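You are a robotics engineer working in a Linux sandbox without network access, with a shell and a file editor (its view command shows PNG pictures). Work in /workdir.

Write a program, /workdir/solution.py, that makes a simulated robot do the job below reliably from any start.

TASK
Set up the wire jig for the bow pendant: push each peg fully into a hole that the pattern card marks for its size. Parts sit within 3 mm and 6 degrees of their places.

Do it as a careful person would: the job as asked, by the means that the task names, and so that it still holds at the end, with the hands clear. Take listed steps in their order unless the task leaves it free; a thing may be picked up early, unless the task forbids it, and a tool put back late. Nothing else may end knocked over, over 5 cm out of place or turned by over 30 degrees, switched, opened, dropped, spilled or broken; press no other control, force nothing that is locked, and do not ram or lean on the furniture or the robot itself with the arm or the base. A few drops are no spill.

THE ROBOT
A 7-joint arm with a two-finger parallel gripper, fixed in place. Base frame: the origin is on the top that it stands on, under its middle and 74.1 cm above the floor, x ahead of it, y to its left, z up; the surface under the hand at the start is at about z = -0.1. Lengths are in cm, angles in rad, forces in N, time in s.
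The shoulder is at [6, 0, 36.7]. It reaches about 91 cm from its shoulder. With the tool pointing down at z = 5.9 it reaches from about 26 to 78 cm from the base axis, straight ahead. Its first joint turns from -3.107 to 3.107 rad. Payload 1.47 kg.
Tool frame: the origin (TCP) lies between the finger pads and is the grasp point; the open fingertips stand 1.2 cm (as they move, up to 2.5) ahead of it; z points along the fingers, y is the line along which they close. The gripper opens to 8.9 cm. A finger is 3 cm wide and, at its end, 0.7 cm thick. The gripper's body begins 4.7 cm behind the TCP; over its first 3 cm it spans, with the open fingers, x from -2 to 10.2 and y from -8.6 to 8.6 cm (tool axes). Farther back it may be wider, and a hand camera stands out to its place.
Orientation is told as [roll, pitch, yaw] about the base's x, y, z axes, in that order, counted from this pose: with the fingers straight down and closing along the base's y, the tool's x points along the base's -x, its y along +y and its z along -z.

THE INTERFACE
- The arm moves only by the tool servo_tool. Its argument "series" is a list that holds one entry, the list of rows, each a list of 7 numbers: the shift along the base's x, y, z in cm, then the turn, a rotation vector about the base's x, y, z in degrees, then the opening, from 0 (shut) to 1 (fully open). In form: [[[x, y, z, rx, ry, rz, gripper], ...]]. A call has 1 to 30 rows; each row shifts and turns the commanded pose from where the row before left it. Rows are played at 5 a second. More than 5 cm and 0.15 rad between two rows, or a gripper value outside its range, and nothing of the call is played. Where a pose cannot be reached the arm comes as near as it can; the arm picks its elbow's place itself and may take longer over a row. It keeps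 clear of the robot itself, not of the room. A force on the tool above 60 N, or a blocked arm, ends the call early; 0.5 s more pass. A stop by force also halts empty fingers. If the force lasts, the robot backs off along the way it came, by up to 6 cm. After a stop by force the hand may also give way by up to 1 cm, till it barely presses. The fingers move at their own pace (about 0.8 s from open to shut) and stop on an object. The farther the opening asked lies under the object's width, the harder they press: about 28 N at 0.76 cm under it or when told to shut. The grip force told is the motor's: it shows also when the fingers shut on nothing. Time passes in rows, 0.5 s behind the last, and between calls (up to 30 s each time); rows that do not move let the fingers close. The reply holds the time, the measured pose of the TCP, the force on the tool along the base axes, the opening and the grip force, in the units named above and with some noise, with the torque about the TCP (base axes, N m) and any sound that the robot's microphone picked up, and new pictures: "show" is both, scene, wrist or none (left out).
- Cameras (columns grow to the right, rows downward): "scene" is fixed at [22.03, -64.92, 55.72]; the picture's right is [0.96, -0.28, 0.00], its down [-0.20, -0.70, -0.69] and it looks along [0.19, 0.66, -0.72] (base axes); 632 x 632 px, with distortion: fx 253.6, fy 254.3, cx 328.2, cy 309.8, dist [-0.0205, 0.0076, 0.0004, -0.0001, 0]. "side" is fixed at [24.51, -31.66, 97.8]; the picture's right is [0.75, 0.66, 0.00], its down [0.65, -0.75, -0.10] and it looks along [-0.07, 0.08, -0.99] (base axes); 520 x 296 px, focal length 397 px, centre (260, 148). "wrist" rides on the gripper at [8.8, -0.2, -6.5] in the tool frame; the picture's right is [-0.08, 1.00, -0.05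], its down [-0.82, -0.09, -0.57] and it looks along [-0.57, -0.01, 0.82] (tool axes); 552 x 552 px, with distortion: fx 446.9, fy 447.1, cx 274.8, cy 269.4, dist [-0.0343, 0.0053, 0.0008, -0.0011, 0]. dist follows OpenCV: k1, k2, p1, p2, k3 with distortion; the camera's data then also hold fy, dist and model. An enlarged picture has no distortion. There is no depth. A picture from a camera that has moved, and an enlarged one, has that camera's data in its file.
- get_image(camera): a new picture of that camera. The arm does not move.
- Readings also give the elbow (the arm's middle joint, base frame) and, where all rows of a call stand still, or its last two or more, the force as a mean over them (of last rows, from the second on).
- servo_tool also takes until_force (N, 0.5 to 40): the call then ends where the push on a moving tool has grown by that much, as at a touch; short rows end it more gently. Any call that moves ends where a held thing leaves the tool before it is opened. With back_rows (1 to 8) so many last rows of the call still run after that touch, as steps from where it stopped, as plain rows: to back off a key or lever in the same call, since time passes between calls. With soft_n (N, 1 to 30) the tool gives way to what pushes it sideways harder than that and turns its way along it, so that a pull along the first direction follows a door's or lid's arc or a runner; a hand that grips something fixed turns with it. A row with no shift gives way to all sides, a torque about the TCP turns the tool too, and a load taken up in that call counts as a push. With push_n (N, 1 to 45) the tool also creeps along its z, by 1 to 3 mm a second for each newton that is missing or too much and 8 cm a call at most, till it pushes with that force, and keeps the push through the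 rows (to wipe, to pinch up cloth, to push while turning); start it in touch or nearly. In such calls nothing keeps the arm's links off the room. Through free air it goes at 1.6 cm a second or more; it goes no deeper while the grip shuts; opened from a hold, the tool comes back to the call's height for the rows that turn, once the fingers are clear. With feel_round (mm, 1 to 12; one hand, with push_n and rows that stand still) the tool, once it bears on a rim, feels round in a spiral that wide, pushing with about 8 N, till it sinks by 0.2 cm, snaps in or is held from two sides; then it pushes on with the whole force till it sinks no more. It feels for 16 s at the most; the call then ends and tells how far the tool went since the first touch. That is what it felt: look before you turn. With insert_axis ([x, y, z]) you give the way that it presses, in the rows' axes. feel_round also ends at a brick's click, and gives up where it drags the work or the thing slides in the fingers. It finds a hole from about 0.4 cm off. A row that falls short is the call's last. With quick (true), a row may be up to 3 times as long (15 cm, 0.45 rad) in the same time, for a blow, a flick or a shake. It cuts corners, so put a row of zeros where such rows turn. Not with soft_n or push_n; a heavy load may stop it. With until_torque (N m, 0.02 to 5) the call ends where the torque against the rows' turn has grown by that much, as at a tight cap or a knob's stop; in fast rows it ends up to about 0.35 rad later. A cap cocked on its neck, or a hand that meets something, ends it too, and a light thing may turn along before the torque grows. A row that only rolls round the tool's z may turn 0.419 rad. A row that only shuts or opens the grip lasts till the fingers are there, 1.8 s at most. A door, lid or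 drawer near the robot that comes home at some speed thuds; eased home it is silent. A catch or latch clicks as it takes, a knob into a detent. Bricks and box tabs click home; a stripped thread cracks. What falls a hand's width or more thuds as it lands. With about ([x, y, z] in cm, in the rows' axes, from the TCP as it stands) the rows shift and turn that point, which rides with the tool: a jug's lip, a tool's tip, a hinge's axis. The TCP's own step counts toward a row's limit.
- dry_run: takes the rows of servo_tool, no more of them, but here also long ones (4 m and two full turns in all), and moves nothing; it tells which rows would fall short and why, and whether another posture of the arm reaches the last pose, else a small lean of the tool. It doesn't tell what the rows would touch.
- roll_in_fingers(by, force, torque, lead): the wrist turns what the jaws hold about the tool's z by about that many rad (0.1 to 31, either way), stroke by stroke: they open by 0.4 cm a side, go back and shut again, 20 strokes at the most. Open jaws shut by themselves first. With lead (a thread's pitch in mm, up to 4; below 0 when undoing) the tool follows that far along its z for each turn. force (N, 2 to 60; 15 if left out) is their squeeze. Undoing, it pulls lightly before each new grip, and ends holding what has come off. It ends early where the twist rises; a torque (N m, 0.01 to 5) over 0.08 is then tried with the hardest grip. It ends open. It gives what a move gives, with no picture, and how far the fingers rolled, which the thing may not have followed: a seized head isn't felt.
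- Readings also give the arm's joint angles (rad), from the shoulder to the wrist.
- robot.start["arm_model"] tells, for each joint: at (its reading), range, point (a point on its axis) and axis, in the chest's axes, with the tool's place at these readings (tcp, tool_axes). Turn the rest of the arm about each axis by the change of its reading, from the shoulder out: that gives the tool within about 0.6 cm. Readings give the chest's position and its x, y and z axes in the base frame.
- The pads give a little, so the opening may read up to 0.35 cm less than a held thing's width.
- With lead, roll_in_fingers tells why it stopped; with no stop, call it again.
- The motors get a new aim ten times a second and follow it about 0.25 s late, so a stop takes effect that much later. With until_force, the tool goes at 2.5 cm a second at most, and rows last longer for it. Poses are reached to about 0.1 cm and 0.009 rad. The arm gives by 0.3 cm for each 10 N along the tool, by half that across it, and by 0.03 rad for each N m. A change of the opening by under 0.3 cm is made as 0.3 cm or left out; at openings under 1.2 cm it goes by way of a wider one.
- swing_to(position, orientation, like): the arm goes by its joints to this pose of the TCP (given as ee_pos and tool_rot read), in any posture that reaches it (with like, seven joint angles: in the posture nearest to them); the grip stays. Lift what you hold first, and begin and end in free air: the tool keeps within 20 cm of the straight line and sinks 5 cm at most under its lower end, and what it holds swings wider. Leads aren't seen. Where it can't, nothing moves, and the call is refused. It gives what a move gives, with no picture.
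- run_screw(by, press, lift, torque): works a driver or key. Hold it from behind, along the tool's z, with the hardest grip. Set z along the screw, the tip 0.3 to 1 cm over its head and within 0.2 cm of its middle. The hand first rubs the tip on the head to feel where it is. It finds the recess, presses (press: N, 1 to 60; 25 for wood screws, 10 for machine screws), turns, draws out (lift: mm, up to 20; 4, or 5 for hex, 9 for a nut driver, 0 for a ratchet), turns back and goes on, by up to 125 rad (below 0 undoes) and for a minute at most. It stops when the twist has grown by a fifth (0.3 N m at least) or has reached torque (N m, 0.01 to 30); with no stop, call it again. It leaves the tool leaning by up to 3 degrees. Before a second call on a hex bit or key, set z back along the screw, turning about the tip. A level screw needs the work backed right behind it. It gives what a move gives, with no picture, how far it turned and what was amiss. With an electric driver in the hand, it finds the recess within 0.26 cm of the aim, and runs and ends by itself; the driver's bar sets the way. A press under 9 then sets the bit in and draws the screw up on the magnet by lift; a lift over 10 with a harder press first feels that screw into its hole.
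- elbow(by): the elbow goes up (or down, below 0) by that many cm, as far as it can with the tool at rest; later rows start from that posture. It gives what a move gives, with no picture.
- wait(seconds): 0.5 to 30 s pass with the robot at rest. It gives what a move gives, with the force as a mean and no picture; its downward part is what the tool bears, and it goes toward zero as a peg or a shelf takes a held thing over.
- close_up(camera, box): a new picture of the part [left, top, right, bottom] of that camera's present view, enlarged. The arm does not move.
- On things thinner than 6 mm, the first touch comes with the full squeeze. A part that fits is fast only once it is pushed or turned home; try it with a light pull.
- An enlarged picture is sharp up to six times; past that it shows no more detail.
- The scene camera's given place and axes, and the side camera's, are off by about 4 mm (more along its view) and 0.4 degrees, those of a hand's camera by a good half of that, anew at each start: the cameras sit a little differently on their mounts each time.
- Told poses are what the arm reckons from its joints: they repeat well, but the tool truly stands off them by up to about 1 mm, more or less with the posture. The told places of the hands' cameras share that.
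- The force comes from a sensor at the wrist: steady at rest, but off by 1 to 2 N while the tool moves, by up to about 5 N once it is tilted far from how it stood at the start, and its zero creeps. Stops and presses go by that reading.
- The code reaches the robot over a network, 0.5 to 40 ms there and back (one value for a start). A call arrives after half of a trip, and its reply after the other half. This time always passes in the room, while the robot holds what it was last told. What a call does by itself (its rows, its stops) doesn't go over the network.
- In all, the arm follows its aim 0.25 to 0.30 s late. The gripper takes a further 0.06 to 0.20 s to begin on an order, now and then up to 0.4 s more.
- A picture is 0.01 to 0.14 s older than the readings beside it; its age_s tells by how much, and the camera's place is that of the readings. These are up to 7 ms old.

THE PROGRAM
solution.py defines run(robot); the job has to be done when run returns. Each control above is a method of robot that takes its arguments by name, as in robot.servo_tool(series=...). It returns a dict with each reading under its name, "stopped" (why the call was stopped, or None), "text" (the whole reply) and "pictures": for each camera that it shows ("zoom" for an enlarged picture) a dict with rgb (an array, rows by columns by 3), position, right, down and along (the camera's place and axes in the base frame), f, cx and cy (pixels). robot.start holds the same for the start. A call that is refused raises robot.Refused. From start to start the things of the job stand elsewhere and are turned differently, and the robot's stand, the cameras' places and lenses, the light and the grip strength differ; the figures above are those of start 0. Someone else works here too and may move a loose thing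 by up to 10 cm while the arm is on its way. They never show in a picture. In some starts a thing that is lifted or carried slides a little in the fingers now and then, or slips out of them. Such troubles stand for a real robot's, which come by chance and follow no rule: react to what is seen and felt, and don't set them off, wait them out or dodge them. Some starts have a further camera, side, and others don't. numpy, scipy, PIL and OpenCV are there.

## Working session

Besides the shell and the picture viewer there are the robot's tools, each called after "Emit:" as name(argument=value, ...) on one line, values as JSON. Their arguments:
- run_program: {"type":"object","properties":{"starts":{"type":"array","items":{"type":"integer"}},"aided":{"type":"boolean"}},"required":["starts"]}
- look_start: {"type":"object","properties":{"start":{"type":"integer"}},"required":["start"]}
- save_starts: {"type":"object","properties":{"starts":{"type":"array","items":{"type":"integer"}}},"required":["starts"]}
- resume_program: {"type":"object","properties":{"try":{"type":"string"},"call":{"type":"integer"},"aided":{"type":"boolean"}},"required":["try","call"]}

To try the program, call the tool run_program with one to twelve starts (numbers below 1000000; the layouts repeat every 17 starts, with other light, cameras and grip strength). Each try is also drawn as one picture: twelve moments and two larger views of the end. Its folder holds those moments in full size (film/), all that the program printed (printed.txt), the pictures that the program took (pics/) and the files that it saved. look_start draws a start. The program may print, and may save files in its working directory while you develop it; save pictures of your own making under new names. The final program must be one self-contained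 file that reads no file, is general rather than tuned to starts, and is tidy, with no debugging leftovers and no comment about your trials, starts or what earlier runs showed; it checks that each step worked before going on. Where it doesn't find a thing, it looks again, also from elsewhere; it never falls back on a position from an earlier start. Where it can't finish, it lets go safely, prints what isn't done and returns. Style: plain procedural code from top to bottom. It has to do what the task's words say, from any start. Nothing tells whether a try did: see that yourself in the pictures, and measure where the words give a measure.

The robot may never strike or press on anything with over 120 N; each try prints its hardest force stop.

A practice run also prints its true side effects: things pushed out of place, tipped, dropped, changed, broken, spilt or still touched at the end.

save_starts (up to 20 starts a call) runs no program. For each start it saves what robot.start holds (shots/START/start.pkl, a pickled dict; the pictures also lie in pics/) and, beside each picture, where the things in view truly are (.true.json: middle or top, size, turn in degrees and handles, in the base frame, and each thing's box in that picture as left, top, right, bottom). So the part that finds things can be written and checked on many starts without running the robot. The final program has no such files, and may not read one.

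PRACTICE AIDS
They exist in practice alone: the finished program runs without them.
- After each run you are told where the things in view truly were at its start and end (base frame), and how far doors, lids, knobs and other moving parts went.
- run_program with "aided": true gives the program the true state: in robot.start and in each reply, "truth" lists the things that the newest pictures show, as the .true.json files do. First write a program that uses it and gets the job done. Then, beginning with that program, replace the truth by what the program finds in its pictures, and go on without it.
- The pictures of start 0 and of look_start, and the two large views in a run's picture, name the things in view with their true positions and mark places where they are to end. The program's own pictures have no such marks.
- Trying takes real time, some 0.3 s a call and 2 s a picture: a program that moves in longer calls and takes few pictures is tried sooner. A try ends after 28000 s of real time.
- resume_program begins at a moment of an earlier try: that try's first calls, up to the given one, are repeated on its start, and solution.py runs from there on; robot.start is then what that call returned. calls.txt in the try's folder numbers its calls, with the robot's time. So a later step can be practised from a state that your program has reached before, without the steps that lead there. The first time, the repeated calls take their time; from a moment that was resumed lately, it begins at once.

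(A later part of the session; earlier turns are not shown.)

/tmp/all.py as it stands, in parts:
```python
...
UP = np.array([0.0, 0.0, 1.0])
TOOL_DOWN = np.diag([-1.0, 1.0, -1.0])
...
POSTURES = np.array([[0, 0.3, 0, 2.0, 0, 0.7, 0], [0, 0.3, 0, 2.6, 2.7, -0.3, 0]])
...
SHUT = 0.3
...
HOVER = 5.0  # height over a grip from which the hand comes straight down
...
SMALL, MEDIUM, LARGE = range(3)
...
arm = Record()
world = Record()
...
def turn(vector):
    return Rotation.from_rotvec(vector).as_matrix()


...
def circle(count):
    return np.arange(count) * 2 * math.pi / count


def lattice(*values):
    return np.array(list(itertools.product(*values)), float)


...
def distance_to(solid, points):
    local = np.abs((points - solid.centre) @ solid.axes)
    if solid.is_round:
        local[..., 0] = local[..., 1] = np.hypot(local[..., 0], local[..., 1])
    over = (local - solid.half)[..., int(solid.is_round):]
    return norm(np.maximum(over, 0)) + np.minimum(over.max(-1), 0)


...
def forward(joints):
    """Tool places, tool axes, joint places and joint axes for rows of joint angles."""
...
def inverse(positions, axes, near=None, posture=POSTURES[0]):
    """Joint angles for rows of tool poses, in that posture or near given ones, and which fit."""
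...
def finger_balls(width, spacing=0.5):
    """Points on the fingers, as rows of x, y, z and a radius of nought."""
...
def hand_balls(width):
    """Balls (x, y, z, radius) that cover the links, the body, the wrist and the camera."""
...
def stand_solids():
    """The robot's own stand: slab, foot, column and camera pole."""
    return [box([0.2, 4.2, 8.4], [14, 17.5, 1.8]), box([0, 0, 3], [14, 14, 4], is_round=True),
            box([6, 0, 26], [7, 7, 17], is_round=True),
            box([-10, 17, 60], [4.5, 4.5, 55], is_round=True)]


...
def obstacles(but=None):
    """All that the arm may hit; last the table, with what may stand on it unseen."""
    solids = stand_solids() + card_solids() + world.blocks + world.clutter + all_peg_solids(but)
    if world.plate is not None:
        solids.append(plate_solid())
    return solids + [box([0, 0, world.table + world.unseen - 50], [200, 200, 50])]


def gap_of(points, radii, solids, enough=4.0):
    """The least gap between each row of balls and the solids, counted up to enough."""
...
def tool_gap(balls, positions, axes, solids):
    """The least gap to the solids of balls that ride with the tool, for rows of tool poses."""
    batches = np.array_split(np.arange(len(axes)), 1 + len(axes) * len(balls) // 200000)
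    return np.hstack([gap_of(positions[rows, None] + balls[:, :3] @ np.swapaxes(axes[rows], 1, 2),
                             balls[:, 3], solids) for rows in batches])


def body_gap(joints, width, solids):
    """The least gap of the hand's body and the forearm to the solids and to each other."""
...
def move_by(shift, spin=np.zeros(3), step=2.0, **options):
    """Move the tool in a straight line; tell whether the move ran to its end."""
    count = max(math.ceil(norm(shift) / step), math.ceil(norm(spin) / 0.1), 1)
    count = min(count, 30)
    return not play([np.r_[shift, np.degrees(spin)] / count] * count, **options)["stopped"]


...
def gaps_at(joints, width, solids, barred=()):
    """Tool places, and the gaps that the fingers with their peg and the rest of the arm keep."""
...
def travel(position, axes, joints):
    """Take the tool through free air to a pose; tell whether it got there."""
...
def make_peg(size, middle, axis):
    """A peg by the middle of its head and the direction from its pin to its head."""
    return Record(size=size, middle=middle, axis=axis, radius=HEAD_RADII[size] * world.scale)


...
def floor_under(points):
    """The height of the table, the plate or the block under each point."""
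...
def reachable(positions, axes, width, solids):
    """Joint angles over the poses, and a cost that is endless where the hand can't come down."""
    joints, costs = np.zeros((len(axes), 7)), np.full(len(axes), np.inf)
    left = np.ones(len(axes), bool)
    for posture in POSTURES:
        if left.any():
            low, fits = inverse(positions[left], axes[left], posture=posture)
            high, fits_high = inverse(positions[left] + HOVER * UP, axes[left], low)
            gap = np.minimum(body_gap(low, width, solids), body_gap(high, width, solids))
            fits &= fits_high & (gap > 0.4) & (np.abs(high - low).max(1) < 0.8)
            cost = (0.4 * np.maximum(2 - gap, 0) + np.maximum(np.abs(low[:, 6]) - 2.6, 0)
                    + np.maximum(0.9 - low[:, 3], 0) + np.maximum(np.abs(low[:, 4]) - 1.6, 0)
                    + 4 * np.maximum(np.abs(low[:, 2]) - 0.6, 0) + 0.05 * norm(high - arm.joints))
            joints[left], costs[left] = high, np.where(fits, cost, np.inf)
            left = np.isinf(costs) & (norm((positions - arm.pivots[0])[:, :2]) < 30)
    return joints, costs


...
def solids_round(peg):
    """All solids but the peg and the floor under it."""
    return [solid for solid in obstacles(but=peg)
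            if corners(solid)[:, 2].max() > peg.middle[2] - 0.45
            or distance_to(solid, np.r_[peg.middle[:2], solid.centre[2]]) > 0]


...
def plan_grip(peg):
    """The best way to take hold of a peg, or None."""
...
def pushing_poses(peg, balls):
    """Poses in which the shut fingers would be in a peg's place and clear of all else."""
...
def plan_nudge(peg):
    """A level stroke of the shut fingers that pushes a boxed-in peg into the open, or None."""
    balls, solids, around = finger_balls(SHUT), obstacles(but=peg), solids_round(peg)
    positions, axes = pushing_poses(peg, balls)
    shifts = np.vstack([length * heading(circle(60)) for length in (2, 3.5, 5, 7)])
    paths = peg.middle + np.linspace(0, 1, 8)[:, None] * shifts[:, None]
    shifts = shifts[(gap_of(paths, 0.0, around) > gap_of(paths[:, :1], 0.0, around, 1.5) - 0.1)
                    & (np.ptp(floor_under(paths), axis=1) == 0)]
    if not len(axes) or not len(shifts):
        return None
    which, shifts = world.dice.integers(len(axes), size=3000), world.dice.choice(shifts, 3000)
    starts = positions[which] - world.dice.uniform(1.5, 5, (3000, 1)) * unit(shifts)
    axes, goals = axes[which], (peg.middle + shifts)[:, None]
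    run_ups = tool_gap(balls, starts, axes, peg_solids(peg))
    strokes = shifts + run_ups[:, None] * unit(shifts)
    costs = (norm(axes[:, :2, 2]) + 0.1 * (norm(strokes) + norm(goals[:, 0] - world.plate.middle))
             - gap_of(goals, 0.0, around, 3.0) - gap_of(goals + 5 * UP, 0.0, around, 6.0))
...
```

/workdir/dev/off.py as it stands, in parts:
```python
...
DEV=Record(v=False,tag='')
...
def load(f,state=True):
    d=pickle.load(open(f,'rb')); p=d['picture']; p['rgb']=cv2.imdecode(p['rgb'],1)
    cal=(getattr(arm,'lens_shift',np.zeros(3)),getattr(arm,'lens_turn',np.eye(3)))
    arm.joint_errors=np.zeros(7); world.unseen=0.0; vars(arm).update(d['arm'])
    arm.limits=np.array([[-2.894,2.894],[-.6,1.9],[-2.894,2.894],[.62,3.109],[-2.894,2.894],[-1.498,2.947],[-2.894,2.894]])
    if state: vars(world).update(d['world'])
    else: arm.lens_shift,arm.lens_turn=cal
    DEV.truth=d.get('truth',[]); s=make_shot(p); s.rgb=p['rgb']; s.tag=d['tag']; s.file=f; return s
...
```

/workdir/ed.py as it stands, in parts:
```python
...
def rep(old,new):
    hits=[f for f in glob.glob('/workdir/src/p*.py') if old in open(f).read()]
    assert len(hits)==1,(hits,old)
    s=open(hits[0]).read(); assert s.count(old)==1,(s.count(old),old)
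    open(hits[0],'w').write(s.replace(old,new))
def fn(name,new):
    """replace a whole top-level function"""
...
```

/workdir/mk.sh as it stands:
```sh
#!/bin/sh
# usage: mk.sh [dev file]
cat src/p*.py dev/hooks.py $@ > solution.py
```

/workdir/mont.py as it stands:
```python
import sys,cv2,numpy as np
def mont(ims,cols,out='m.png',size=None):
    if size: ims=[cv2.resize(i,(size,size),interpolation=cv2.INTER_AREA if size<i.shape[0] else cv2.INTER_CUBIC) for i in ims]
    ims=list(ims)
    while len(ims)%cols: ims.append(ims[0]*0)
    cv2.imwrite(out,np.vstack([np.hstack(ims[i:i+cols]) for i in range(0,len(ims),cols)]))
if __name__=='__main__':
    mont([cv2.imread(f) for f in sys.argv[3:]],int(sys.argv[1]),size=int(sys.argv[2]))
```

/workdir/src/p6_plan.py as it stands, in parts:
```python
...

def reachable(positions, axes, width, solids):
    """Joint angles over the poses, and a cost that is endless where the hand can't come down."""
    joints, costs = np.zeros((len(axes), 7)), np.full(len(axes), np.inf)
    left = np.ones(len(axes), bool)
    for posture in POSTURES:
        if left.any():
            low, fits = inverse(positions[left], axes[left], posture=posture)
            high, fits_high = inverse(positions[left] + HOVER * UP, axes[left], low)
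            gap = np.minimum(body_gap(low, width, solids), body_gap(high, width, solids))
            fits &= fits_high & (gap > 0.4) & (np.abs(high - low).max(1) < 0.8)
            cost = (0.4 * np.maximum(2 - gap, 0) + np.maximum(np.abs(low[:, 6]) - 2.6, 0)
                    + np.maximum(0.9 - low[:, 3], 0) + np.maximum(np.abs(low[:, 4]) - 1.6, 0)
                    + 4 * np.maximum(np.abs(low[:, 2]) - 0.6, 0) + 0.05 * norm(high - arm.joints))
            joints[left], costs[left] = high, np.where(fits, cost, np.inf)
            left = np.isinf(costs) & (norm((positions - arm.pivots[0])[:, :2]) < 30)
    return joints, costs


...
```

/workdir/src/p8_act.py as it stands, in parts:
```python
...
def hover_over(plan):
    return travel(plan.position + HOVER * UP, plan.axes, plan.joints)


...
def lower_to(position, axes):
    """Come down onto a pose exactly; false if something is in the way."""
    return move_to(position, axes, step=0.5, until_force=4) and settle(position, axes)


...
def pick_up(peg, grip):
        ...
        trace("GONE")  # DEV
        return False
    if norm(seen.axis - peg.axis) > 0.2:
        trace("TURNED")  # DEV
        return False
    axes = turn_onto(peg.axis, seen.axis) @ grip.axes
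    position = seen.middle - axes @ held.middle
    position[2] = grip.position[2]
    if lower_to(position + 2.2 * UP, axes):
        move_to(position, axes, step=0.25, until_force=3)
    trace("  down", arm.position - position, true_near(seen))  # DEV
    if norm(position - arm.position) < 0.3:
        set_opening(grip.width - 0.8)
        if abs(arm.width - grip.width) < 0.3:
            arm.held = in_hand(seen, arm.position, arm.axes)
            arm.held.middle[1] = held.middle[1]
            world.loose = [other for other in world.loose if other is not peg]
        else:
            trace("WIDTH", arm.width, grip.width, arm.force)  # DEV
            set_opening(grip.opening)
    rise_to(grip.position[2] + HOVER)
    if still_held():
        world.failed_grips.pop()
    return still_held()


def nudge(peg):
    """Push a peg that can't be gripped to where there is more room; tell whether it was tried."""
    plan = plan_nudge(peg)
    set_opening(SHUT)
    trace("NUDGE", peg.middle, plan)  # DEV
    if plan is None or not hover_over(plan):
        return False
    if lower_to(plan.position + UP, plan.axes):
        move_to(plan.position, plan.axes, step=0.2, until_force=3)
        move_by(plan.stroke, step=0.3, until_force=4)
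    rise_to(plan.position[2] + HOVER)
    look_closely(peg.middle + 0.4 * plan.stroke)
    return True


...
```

View /workdir/runs/027_start135/film.png

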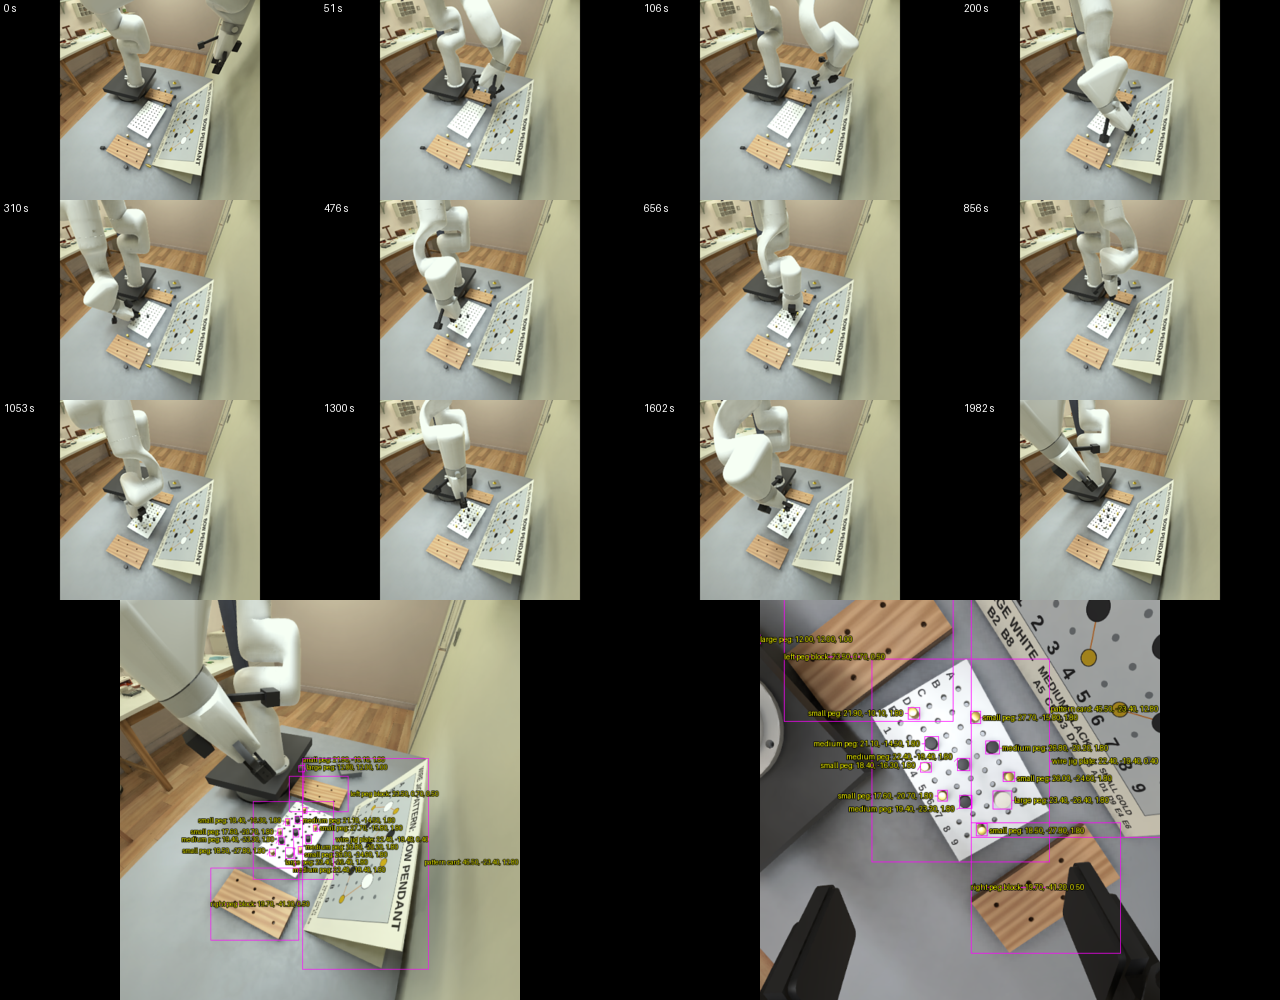

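```bash
cd /workdir && export OMP_NUM_THREADS=1 OPENBLAS_NUM_THREADS=1 && cat > /tmp/u1.py <<'E'
exec(open('/workdir/dev/off.py').read())
s=load('runs/027_start135/k/075.pkl'); DEV.v=True
print([(p.size,p.middle,p.axis) for p in world.loose], arm.joints, arm.position, world.table)
peg=world.loose[0]
t=time.time()
balls, solids, around = finger_balls(SHUT), obstacles(but=peg), solids_round(peg)
P,A=pushing_poses(peg,balls); print(len(P))
j,c=reachable(P,A,SHUT,solids); print(np.isfinite(c).sum())
ok=np.isfinite(c); print(A[ok][:10,:,2], P[ok][:10], j[ok][:10])
for posture in POSTURES:
    low,f=inverse(P,A,posture=posture); g=body_gap(low,SHUT,solids); print('low',f.sum(),(f&(g>0.4)).sum())
    high,f2=inverse(P+HOVER*UP,A,low); g2=body_gap(high,SHUT,solids); print('high',(f&f2).sum(),(f&f2&(g>0.4)&(g2>0.4)).sum())
for k in range(3):
    pl=plan_nudge(peg); print(pl and (pl.stroke,pl.position,pl.axes[:,2]), time.time()-t)
# flatter grips
rows=lattice(circle(24),np.radians(range(-84,85,7)),[0])
T=(turn(rows[:, :1] * UP)@ turn(rows[:, 1:2] * [0, 1, 0]) @ TOOL_DOWN)
P=peg.middle-2.6*T[:,:,2]+UP
for posture in POSTURES:
    low,f=inverse(P,T,posture=posture); g=body_gap(low,3.0,solids)
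    print('grip low',f.sum(),(f&(g>0.4)).sum()); print(np.degrees(rows[f&(g>-1.5)][:,:2]).round().tolist(), g[f&(g>-1.5)])
hg=tool_gap(hand_balls(3.0),P,T,solids); print('hand ok',np.degrees(rows[hg>0.4][:,:2]).round().tolist())
E
python3 /tmp/u1.py
```

```text
[(np.int64(2), array([13.76, 10.91,  0.65]), array([-0., -0., -1.])), (2, array([13.17, 11.94,  0.65]), array([0., 0., 1.]))] [ 0.33 -0.21  0.04  2.81  0.29  1.06 -2.13] [21.15 11.1  16.18] -0.44884885049435397
115
75
[[-0.69 -0.16 -0.7 ]
 [-0.82 -0.15 -0.55]
 [-0.64 -0.31 -0.71]
 [-0.74 -0.18 -0.65]
 [-0.64 -0.02 -0.77]
 [-0.48 -0.44 -0.76]
 [-0.63 -0.44 -0.64]
 [-0.83 -0.09 -0.54]
 [-0.7  -0.18 -0.69]
 [-0.76 -0.19 -0.62]] [[17.17  9.97  2.06]
 [16.25  9.55  2.48]
 [16.95 10.85  2.34]
 [17.   10.22  2.31]
 [16.66  9.6   2.19]
 [16.92 10.69  2.21]
 [16.39 10.08  2.28]
 [15.37  9.19  2.47]
 [16.87 11.62  2.5 ]
 [16.53  9.56  2.58]] [[ 0.48  0.32  0.01  2.69  0.23  0.91 -1.51]
 [ 0.41  0.46  0.02  2.57  0.23  1.09 -2.78]
 [ 0.62  0.32  0.01  2.67  0.15  0.93  1.31]
 [ 0.48  0.37  0.02  2.64  0.22  0.99  1.96]
 [ 0.41  0.21  0.02  2.82  0.35  0.79  1.67]
 [ 0.76  0.27  0.    2.72  0.02  0.86  1.5 ]
 [ 0.68  0.39  0.01  2.61  0.07  1.01  1.91]
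 [ 0.37  0.45  0.02  2.61  0.26  1.07 -2.8 ]
 [ 0.54  0.33  0.02  2.66  0.26  0.95 -0.98]
 [ 0.46  0.39  0.01  2.63  0.21  1.02 -2.46]]
low 82 82
high 76 73
low 8 8
high 2 2
  nudges 112 385 54
(array([-1.29, -2.91,  0.  ]), array([18.07, 13.08,  2.56]), array([-0.53, -0.29, -0.8 ])) 8.418792963027954
  nudges 118 384 51
(array([-2.53, -2.8 ,  0.  ]), array([19.37, 11.99,  2.71]), array([-0.58,  0.01, -0.82])) 14.100763320922852
  nudges 103 366 62
(array([-0.83, -2.54,  0.  ]), array([17.73, 11.83,  2.42]), array([-0.62,  0.13, -0.78])) 19.634230375289917
grip low 345 0
[[0.0, 14.0], [165.0, -42.0], [165.0, -35.0], [165.0, -28.0], [165.0, -21.0], [180.0, -35.0], [180.0, -28.0], [180.0, -21.0], [180.0, -14.0], [195.0, -35.0], [195.0, -28.0], [195.0, -21.0]] [-1.31 -1.16 -0.08 -0.64 -1.37 -0.41 -0.05 -0.63 -1.31 -1.01 -0.64 -1.37]
grip low 233 0
[[0.0, 14.0], [0.0, 21.0], [0.0, 28.0], [15.0, 21.0], [165.0, -28.0], [165.0, -21.0], [180.0, -28.0], [180.0, -21.0], [180.0, -14.0], [195.0, -21.0], [345.0, 21.0], [345.0, 28.0]] [-1.31 -0.63 -0.05 -1.37 -0.64 -1.37 -0.05 -0.63 -1.31 -1.37 -1.37 -0.64]
hand ok [[0.0, 35.0], [0.0, 42.0], [0.0, 49.0], [0.0, 56.0], [15.0, 42.0], [15.0, 49.0], [345.0, 42.0], [345.0, 49.0], [345.0, 56.0]]
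```

```bash
cd /workdir && export OMP_NUM_THREADS=1 OPENBLAS_NUM_THREADS=1 && grep -n -E "NUDGE|nudges|NO GRIP" runs/027_start135/log.txt | cut -c1-330 | head -20; cat > /tmp/u1.py <<'E'
exec(open('/workdir/dev/off.py').read())
s=load('runs/027_start135/k/075.pkl'); DEV.v=True
world.loose=world.loose[:1]
peg=world.loose[0]
t=time.time()
for k in range(4):
    pl=plan_nudge(peg); print(pl and (pl.stroke,pl.position,pl.axes[:,2]), time.time()-t)
E
python3 /tmp/u1.py
```

```text
286:[71] NO GRIP 2 [13.76 10.91  0.65] [-0. -0. -1.]
308:[73] NO GRIP 2 [13.76 10.91  0.65] [-0. -0. -1.]
332:[75] NO GRIP 2 [13.76 10.91  0.65] [-0. -0. -1.]
333:[75]   nudges 1093 837 62
334:[75] NUDGE [13.76 10.91  0.65] namespace(position=array([17.61,  9.04,  2.67]), axes=array([[-0.59, -0.38, -0.71],
340:[78] NO GRIP 2 [12.61 11.67  0.68] [ 0.  0. -1.]
341:[78]   nudges 524 915 31
342:[78] NUDGE [12.61 11.67  0.68] namespace(position=array([16.62,  9.69,  2.26]), axes=array([[ 0.29, -0.61, -0.73],
348:[81] NO GRIP 2 [12.14 11.83  0.65] [ 0.  0. -1.]
349:[81]   nudges 327 865 16
350:[81] NUDGE [12.14 11.83  0.65] namespace(position=array([16.58,  8.4 ,  2.5 ]), axes=array([[-0.25,  0.57, -0.79],
354:[84] NO GRIP 2 [11.97 11.88  0.65] [ 0.  0. -1.]
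355:[84]   nudges 287 888 10
356:[84] NUDGE [11.97 11.88  0.65] namespace(position=array([15.2 ,  9.97,  2.66]), axes=array([[-0.76, -0.04, -0.65],
388:[132] NO GRIP 2 [11.99 11.9   0.68] [ 0.  0. -1.]
389:[132]   nudges 303 869 5
390:[132] NUDGE [11.99 11.9   0.68] namespace(position=array([15.9 ,  9.38,  2.53]), axes=array([[-0.57,  0.11, -0.81],
  nudges 1138 766 67
(array([-0.26,  2.48,  0.  ]), array([17.27,  8.89,  2.34]), array([-0.62,  0.02, -0.78])) 5.520119667053223
  nudges 1051 788 69
(array([-2.38,  1.73,  0.  ]), array([18.45,  9.85,  2.7 ]), array([-0.66, -0.01, -0.75])) 11.11984896659851
  nudges 1079 832 64
(array([-1.18,  2.04,  0.  ]), array([17.32,  8.54,  2.47]), array([-0.68,  0.05, -0.73])) 16.682543754577637
  nudges 1085 779 56
(array([-1.37,  2.37,  0.  ]), array([18.01, 10.49,  2.22]), array([-0.72,  0.18, -0.67])) 22.170974254608154
```

```bash
cd /workdir && export OMP_NUM_THREADS=1 OPENBLAS_NUM_THREADS=1 && cat > /tmp/u1.py <<'E'
exec(open('/workdir/dev/off.py').read())
s=load('runs/027_start135/k/075.pkl'); DEV.v=True
world.loose=world.loose[:1]
peg=world.loose[0]; solids=obstacles(but=peg)
print([ (b.centre,b.half,b.axes[:,0]) for b in world.blocks+world.clutter])
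rows=lattice(circle(48),np.radians(range(-84,85,7)),[0])
T=(turn(rows[:, :1] * UP)@ turn(rows[:, 1:2] * [0, 1, 0]) @ TOOL_DOWN)
for back,up in((2.6,1),(3,0),(2.6,0.5),(3,1.5)):
  P=peg.middle-back*T[:,:,2]+UP*up
  hg=tool_gap(hand_balls(3.0),P,T,solids)
  ok=hg>0.2
  low,f=inverse(P[ok],T[ok]); g=body_gap(low,3.0,solids)
  high,f2=inverse(P[ok]+HOVER*UP,T[ok],low); g2=gaps_at(high,3.0,solids)[1]
  print(back,up)
  for r,a,b,c,d,e in zip(np.degrees(rows[ok][:,:2]).round(),hg[ok],low,f,g,g2): print(r,round(a,2),b,c,round(d,2),e)
E
python3 /tmp/u1.py | awk 'NR<3 || /True/ || /^[0-9]/' | head -90
```

```text
[(array([23.43,  0.61,  0.56]), array([9.94, 4.92, 0.92]), array([ 1.  , -0.08,  0.  ])), (array([ 19.73, -41.14,   0.53]), array([9.94, 4.92, 0.92]), array([ 1.  , -0.09,  0.  ])), (array([31.41, 17.59,  0.95]), array([4.42, 4.42, 1.33]), array([ 0.46, -0.89,  0.  ])), (array([31.41, 17.59,  3.55]), array([2.6, 2.6, 1.6]), array([ 0.46, -0.89,  0.  ]))]
2.6 1
[172. -35.] 0.23 [ 0.48  0.31  0.04  2.88  0.69  0.56 -0.04] True 0.23 [-1.12  0.27]
3 0
[172. -35.] 0.35 [ 0.47  0.35  0.05  2.87  0.7   0.54 -0.06] True 0.35 [-0.89  0.31]
[180. -28.] 0.36 [ 0.64  0.28  0.05  2.94  0.77  0.42 -0.1 ] True 0.36 [-0.89 -1.01]
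2.6 0.5
[172. -35.] 0.5 [ 0.48  0.34  0.05  2.87  0.71  0.54 -0.06] True 0.5 [-1.12  0.1 ]
3 1.5
[172. -35.] 0.31 [ 0.47  0.27  0.04  2.89  0.64  0.59 -0.01] True 0.31 [-1.65  0.59]
```

```bash
cd /workdir && export OMP_NUM_THREADS=1 OPENBLAS_NUM_THREADS=1 && cp -r src bak/src5 && nproc && cat ed.py && cat > /tmp/u2.py <<'E'
exec(open('/workdir/dev/off.py').read())
s=load('runs/027_start135/k/075.pkl')
from multiprocessing import Pool
def f(a):
    x,y=a
    peg=make_peg(LARGE,np.array([x,y,0.65]),-UP); world.loose=[peg]; world.failed_grips=[]
    g=plan_grip(peg); return g.cost if g else np.nan
xs=[11,12,13,14,15,16,17,18,20]; ys=[9,11,14,17,20,23]
with Pool(4) as p: R=p.map(f,[(x,y) for y in ys for x in xs])
print(xs); 
for y,r in zip(ys,np.array(R).reshape(len(ys),-1)): print(y,r.round(1))
E
time python3 /tmp/u2.py
```

```text
1
import glob,re
def rep(old,new):
    hits=[f for f in glob.glob('/workdir/src/p*.py') if old in open(f).read()]
    assert len(hits)==1,(hits,old)
    s=open(hits[0]).read(); assert s.count(old)==1,(s.count(old),old)
    open(hits[0],'w').write(s.replace(old,new))
def fn(name,new):
    """replace a whole top-level function"""
    pat=re.compile(r'^def '+name+r'\(.*?(?=^\S|\Z)',re.S|re.M)
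    hits=[f for f in glob.glob('/workdir/src/p*.py') if re.search(r'^def '+name+r'\(',open(f).read(),re.M)]
    assert len(hits)==1,(hits,name)
    s=open(hits[0]).read(); i=re.search(r'^def '+name+r'\(',s,re.M).start()
    m=re.search(r'^\S',s[i+4:][s[i+4:].index('\n'):],re.M)
    j=len(s) if m is None else i+4+s[i+4:].index('\n')+m.start()
    body=new.strip('\n')+('\n' if m is None else '\n\n\n') if new.strip() else ''
    s=s[:i]+body+s[j:]
    open(hits[0],'w').write(s.rstrip('\n')+'\n')
[11, 12, 13, 14, 15, 16, 17, 18, 20]
9 [ nan  nan  nan 11.6 15.2 13.9  8.6  8.1  7.5]
11 [ nan  nan  nan  nan  nan 11.6 10.9 10.9 10.1]
14 [ nan  nan  nan  nan  nan 11.6 11.  10.9  7. ]
17 [ nan  nan  nan  nan  nan 11.7 10.   9.9  9.5]
20 [ nan  nan  nan  nan  nan 10.3  9.8  9.5  9.4]
23 [ nan  nan  nan  nan 10.8 10.1 10.   9.5  9.3]
real	0m15.132s
user	0m27.774s
sys	0m0.256s
```

```bash
cd /workdir && export OMP_NUM_THREADS=1 OPENBLAS_NUM_THREADS=1 && python3 - <<'E'
from ed import *
rep('''            fits &= fits_high & (gap > 0.4) & (np.abs(high - low).max(1) < 0.8)
''','''            fits &= fits_high & (gap > 0.4) & (np.abs(high - low).max(1) < 0.8)
            fits &= tool_gap(finger_balls(width, 1.5), *forward(high)[:2], stand_solids()) > 0.4
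''')
rep('''    shifts = shifts[(gap_of(paths, 0.0, around) > gap_of(paths[:, :1], 0.0, around, 1.5) - 0.1)
                    & (np.ptp(floor_under(paths), axis=1) == 0)]
''','''    headroom = np.minimum(distance_to(stand_solids()[0], paths + 8 * UP), 6.0)
    shifts = shifts[(gap_of(paths, 0.0, around) > gap_of(paths[:, :1], 0.0, around, 1.5) - 0.1)
                    & (np.ptp(floor_under(paths), axis=1) == 0)
                    & (headroom[:, -1] >= np.maximum(headroom[:, 0], 0))]
''')
E
time python3 /tmp/u2.py; cat > /tmp/u1.py <<'E'
exec(open('/workdir/dev/off.py').read())
s=load('runs/027_start135/k/075.pkl'); DEV.v=True
t=time.time()
for x,y in ((13.76,10.91),(13.76,10.91),(15,11),(15,14),(14,17),(13,14)):
    peg=make_peg(LARGE,np.array([x,y,0.65]),-UP); world.loose=[peg]
    pl=plan_nudge(peg); print(x,y,pl and (pl.stroke,pl.position,pl.axes[:,2]), time.time()-t)
E
python3 /tmp/u1.py
```

```text
[11, 12, 13, 14, 15, 16, 17, 18, 20]
9 [nan nan nan nan nan nan 8.6 8.1 7.5]
11 [ nan  nan  nan  nan  nan  nan 10.9 10.9 10.1]
14 [ nan  nan  nan  nan  nan  nan 11.  10.9  7. ]
17 [ nan  nan  nan  nan  nan  nan 10.   9.9  9.5]
20 [nan nan nan nan nan nan 9.8 9.5 9.4]
23 [ nan  nan  nan  nan  nan 10.1 10.   9.5  9.3]
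  nudges 1136 312 0
13.76 10.91 None 4.7582151889801025
  nudges 1053 323 0
13.76 10.91 None 9.361531019210815
  nudges 1912 417 4
15 11 (array([ 0.29, -2.74,  0.  ]), array([17.65, 14.08,  2.59]), array([-0.54, -0.03, -0.84])) 14.223683595657349
  nudges 1693 1113 29
15 14 (array([ 1.04, -4.9 ,  0.  ]), array([17.69, 17.46,  2.29]), array([-0.59,  0.25, -0.77])) 19.279006481170654
  nudges 991 1217 1
14 17 (array([ 0.88, -8.4 ,  0.  ]), array([16.67, 20.93,  2.66]), array([-0.41, -0.15, -0.9 ])) 24.122876405715942
  nudges 684 522 0
13 14 None 28.282716751098633
real	0m14.167s
user	0m26.488s
sys	0m0.252s
```

```bash
cd /workdir && export OMP_NUM_THREADS=1 OPENBLAS_NUM_THREADS=1 && python3 - <<'E'
from ed import *
rep('''def reachable(positions, axes, width, solids):''','''def ways_up(positions, axes):
    """A rise of one from each pose: straight or, under the stand's slab, back along the fingers."""
    is_free = tool_gap(finger_balls(4.0, 1.5), positions + HOVER * UP, axes, stand_solids()) > 0.5
    return np.where(is_free[:, None], UP, axes[:, :, 2] / axes[:, 2:, 2])


def way_up(pose):
    return ways_up(pose.position[None], pose.axes[None])[0]


def reachable(positions, axes, width, solids):''')
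rep('''    left = np.ones(len(axes), bool)
''','''    hovers, left = positions + HOVER * ways_up(positions, axes), np.ones(len(axes), bool)
''')
rep('inverse(positions[left] + HOVER * UP, axes[left], low)','inverse(hovers[left], axes[left], low)')
rep('travel(plan.position + HOVER * UP, plan.axes, plan.joints)','travel(plan.position + HOVER * way_up(plan), plan.axes, plan.joints)')
fn('rise_to','''
def rise_to(height, way=UP):
    for _ in range(3):
        if arm.position[2] < height - 0.2:
            move_by((height - arm.position[2]) * way, step=1.0)


def rise_from(plan):
    rise_to(plan.position[2] + HOVER, way_up(arm))
''')
rep('lower_to(position + 2.2 * UP, axes)','lower_to(position + 2.2 * way_up(grip), axes)')
rep('rise_to(grip.position[2] + HOVER)','rise_from(grip)')
rep('if lower_to(plan.position + UP, plan.axes):','if lower_to(plan.position + way_up(plan), plan.axes):')
s=open('src/p8_act.py').read().replace('rise_to(plan.position[2] + HOVER)\n','rise_from(plan)\n'); open('src/p8_act.py','w').write(s)
E
grep -n "HOVER" src/*.py; time python3 /tmp/u2.py;python3 /tmp/u1.py
```

```text
src/p0_head.py:28:HOVER = 5.0  # height over a grip from which the hand comes straight down
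src/p6_plan.py:25:    is_free = tool_gap(finger_balls(4.0, 1.5), positions + HOVER * UP, axes, stand_solids()) > 0.5
src/p6_plan.py:36:    hovers, left = positions + HOVER * ways_up(positions, axes), np.ones(len(axes), bool)
src/p8_act.py:19:    return travel(plan.position + HOVER * way_up(plan), plan.axes, plan.joints)
src/p8_act.py:29:    rise_to(plan.position[2] + HOVER, way_up(arm))
src/p8_act.py:222:    if move_by((1.0 - HOVER) * UP, step=0.5, until_force=3):
[11, 12, 13, 14, 15, 16, 17, 18, 20]
9 [ nan  nan  nan 11.6  nan  nan  8.6  8.1  7.5]
11 [ nan  nan  nan  nan  nan 13.1 10.9 10.9 10.1]
14 [ nan  nan  nan  nan  nan 13.1 11.  10.9  7. ]
17 [ nan  nan  nan  nan  nan 13.1 10.   9.9  9.5]
20 [ nan  nan  nan  nan  nan 10.3 10.3  9.5  9.4]
23 [ nan  nan  nan  nan 11.2 10.1 10.   9.5  9.3]
  nudges 1136 312 14
13.76 10.91 (array([ 0.96, -2.16,  0.  ]), array([14.82, 14.18,  2.58]), array([-0.79, -0.06, -0.61])) 4.699920892715454
  nudges 1053 323 10
13.76 10.91 (array([ 2.44, -3.36,  0.  ]), array([14.58, 14.6 ,  2.66]), array([-0.69, -0.22, -0.7 ])) 9.559941053390503
  nudges 1912 417 37
15 11 (array([ 4.36, -3.17,  0.  ]), array([14.04, 13.82,  2.63]), array([-0.72, -0.13, -0.68])) 14.721957445144653
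  nudges 1693 1113 109
15 14 (array([ 2.72, -4.7 ,  0.  ]), array([14.47, 17.08,  2.68]), array([-0.68, -0.16, -0.71])) 19.79808735847473
  nudges 991 1217 57
14 17 (array([ 4.72, -8.17,  0.  ]), array([14.69, 22.03,  2.72]), array([-0.49,  0.16, -0.86])) 24.732540369033813
  nudges 684 522 4
13 14 (array([2.57, 2.85, 0.  ]), array([14.59, 11.2 ,  2.7 ]), array([-0.63, -0.2 , -0.75])) 29.132683515548706
real	0m17.251s
user	0m33.020s
sys	0m0.331s
```

```bash
cd /workdir && ./mk.sh && python3 -c "import ast;ast.parse(open('solution.py').read())"
```

```text
(no output)
```

Emit:
run_program(starts=[135,152])

```text
start 135: the program ran to its end; ended at 1173 s after 710 calls; force stops 0; side effects: none; picture: runs/029_start135/film.png
truly, at the start (base frame, cm): wire jig plate middle [22.4, -19.4, 0.4], turned -101.0 degrees; small peg middle [30.9, 7.9, 0.2], turned -3.0 degrees; medium peg middle [35.1, 3.3, 1.0], turned -91.0 degrees; small peg middle [29.5, -6.6, 0.2], turned 164.0 degrees; large peg middle [20.8, 7.3, 1.0], turned -87.0 degrees; small peg middle [26.6, 6.6, 1.0], turned -77.0 degrees; medium peg middle [33.8, -5.5, 1.0], turned 148.0 degrees; medium peg middle [22.9, -48.1, 1.0], turned -54.0 degrees; small peg middle [16.3, -34.3, 1.0], turned -127.0 degrees; large peg middle [29.5, -35.5, 1.0], turned 127.0 degrees; small peg middle [31.0, -39.6, 1.0], turned 87.0 degrees; medium peg middle [6.7, -44.4, 0.4], turned -75.0 degrees; small peg middle [32.3, -44.0, 0.2], turned 86.0 degrees; pattern card middle [45.5, -23.4, 12.8], turned -96.0 degrees; brooch back middle [31.5, 17.7, 3.0], turned -63.0 degrees; steel bench block middle [31.5, 17.7, 0.9], turned -63.0 degrees
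truly, at the end (base frame, cm): wire jig plate middle [22.4, -19.4, 0.4], turned -101.0 degrees; small peg middle [27.7, -15.8, 1.8], turned 59.0 degrees; medium peg middle [19.4, -23.4, 1.8], turned -167.0 degrees; small peg middle [18.5, -27.8, 1.8], turned 144.0 degrees; large peg middle [25.9, -13.1, 1.8], turned -131.0 degrees; small peg middle [18.4, -16.3, 1.8], turned -151.0 degrees; medium peg middle [26.8, -20.2, 1.8], turned 103.0 degrees; medium peg middle [21.1, -14.5, 1.8], turned 66.0 degrees; small peg middle [26.0, -24.6, 1.8], turned -126.0 degrees; large peg middle [23.4, -26.4, 1.8], turned 128.0 degrees; small peg middle [21.9, -10.1, 1.8], turned 147.0 degrees; medium peg middle [22.4, -19.4, 1.8], turned -93.0 degrees; small peg middle [17.6, -20.7, 1.8], turned 127.0 degrees; pattern card middle [45.5, -23.4, 12.8], turned -96.0 degrees; left peg block middle [23.5, 0.7, 0.5], turned -95.0 degrees; right peg block middle [19.7, -41.2, 0.5], turned -95.0 degrees
All 12 pegs are pushed home in their marked holes.

start 152: the program ran to its end; ended at 1360 s after 852 calls; force stops 0; side effects: none; picture: runs/029_start152/film.png
truly, at the start (base frame, cm): wire jig plate middle [22.4, -19.4, 0.4], turned -101.0 degrees; small peg middle [31.1, 7.6, 0.2], turned -6.0 degrees; medium peg middle [35.1, 3.3, 1.0], turned -91.0 degrees; small peg middle [29.9, -6.7, 0.2], turned 170.0 degrees; large peg middle [20.8, 7.3, 1.0], turned -87.0 degrees; medium peg middle [33.8, -5.5, 1.0], turned 148.0 degrees; medium peg middle [22.9, -48.1, 1.0], turned -54.0 degrees; small peg middle [16.3, -34.3, 1.0], turned -127.0 degrees; large peg middle [29.5, -35.5, 1.0], turned 127.0 degrees; small peg middle [31.0, -39.6, 1.0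], turned 87.0 degrees; medium peg middle [5.3, -43.2, 0.4], turned 80.0 degrees; small peg middle [31.9, -45.0, 0.2], turned 62.0 degrees; pattern card middle [45.5, -23.4, 12.8], turned -96.0 degrees; right peg block middle [19.7, -41.2, 0.5], turned -95.0 degrees
truly, at the end (base frame, cm): wire jig plate middle [22.4, -19.4, 0.4], turned -101.0 degrees; small peg middle [18.6, -27.8, 1.8], turned 4.0 degrees; medium peg middle [22.4, -19.3, 1.8], turned 14.0 degrees; small peg middle [27.7, -15.8, 1.8], turned -12.0 degrees; large peg middle [25.9, -13.1, 1.8], turned -147.0 degrees; small peg middle [18.4, -16.3, 1.8], turned -165.0 degrees; medium peg middle [26.8, -20.2, 1.8], turned 103.0 degrees; medium peg middle [21.0, -14.5, 1.8], turned 66.0 degrees; small peg middle [26.0, -24.6, 1.8], turned -96.0 degrees; large peg middle [23.4, -26.4, 1.8], turned 98.0 degrees; small peg middle [21.9, -10.1, 1.8], turned 147.0 degrees; medium peg middle [19.4, -23.4, 1.8], turned -129.0 degrees; small peg middle [17.6, -20.7, 1.8], turned 149.0 degrees; right peg block middle [19.7, -41.2, 0.5], turned -95.0 degrees; pattern card middle [45.5, -23.4, 12.8], turned -96.0 degrees; left peg block middle [23.5, 0.7, 0.5], turned -95.0 degrees
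All 12 pegs are pushed home in their marked holes.
```

```bash
cd /workdir && python3 sum.py runs/029_start135 runs/029_start152; grep -n -E "NUDGE|nudges|NO GRIP|GONE|LOST" runs/029_start135/log.txt | cut -c1-200 | head -20; cat dev/hooks.py
```

```text
runs/029_start135 {'survey': 2, 'PICK': 15, 'ON PLATE': 5, 'PRESSED': 12, 'STOP': 13, 'no insertion': 3, 'set down': 3, 'REFUSED': 3, 'END': 1} ['[72] END None 888.75 99.82']
   press -0.11/12 -0.11/12 -0.11/12 -0.1/13 -0.14/12 -0.11/12 -0.13/13 -0.09/12 -0.11/14 -0.11/15 -0.13/12 -0.09/12
runs/029_start152 {'survey': 3, 'PICK': 18, 'WIDTH': 1, 'no insertion': 4, 'set down': 4, 'PRESSED': 12, 'STOP': 17, 'REFUSED': 1, 'PRESS FAILED': 1, 'END': 1} ['[92] END None 984.29 129.08']
   press -0.13/22 -0.15/28 -0.13/12 -0.13/12 -0.14/12 -0.11/26 -0.11/18 -0.15/27 -0.15/26 -0.15/16 -0.14/24 -0.16/18

import pickle, time, copy, os, sys
DEV = Record(calls=-1, n=0, tag='', t0=time.time(), truth={}, log=None)
np.set_printoptions(precision=2, suppress=True, linewidth=170)
def trace(*a):
    if DEV.log is None: DEV.log = open('log.txt', 'w')
    print(f'[{DEV.n}]', *[round(float(x), 2) if isinstance(x, (float, np.floating)) else x for x in a], file=DEV.log, flush=True)
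def keep(picture):
    os.makedirs('k', exist_ok=True)
    a = {k: v for k, v in vars(arm).items() if k != 'robot'}
    w = {k: v for k, v in vars(world).items() if k not in ('shots','bare')}
    w['loose'] = [Record(**{k: v for k, v in vars(p).items() if k != 'shots'}) for p in w.get('loose', [])]
    p = dict(picture); p['rgb'] = cv2.imencode('.png', picture['rgb'])[1]
    pickle.dump(dict(picture=p, arm=a, world=w, tag=DEV.tag, call=DEV.calls, truth=DEV.truth), open(f'k/{DEV.n:03d}.pkl', 'wb'))
    DEV.n += 1
_take_readings = take_readings
def take_readings(reply):
    DEV.calls += 1
    if reply.get('truth'): DEV.truth = reply['truth']
    if reply.get('sound'): trace('SOUND', reply['sound'])
    if reply.get('stopped') and 'grown' not in reply['stopped'] and 'touch' not in reply['stopped']: trace('STOP', reply['stopped'][:150])
    return _take_readings(reply)
def true_near(peg):
    T = [t for t in DEV.truth if t['name'].endswith(' peg')]
    if not T: return ''
    c = peg.middle - 0.45 * world.scale * peg.axis
    t = min(T, key=lambda t: norm(c - t['centre']))
    return f"err {c - t['centre']} tilt {math.degrees(math.acos(np.clip(peg.axis[2], -1, 1))):.0f}/{t['tilt']}"
_keep = keep
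def keep(picture):
    _keep(picture)
    if DEV.n > 300: trace('END guard', time.time() - DEV.t0); raise SystemError('picture guard')
```

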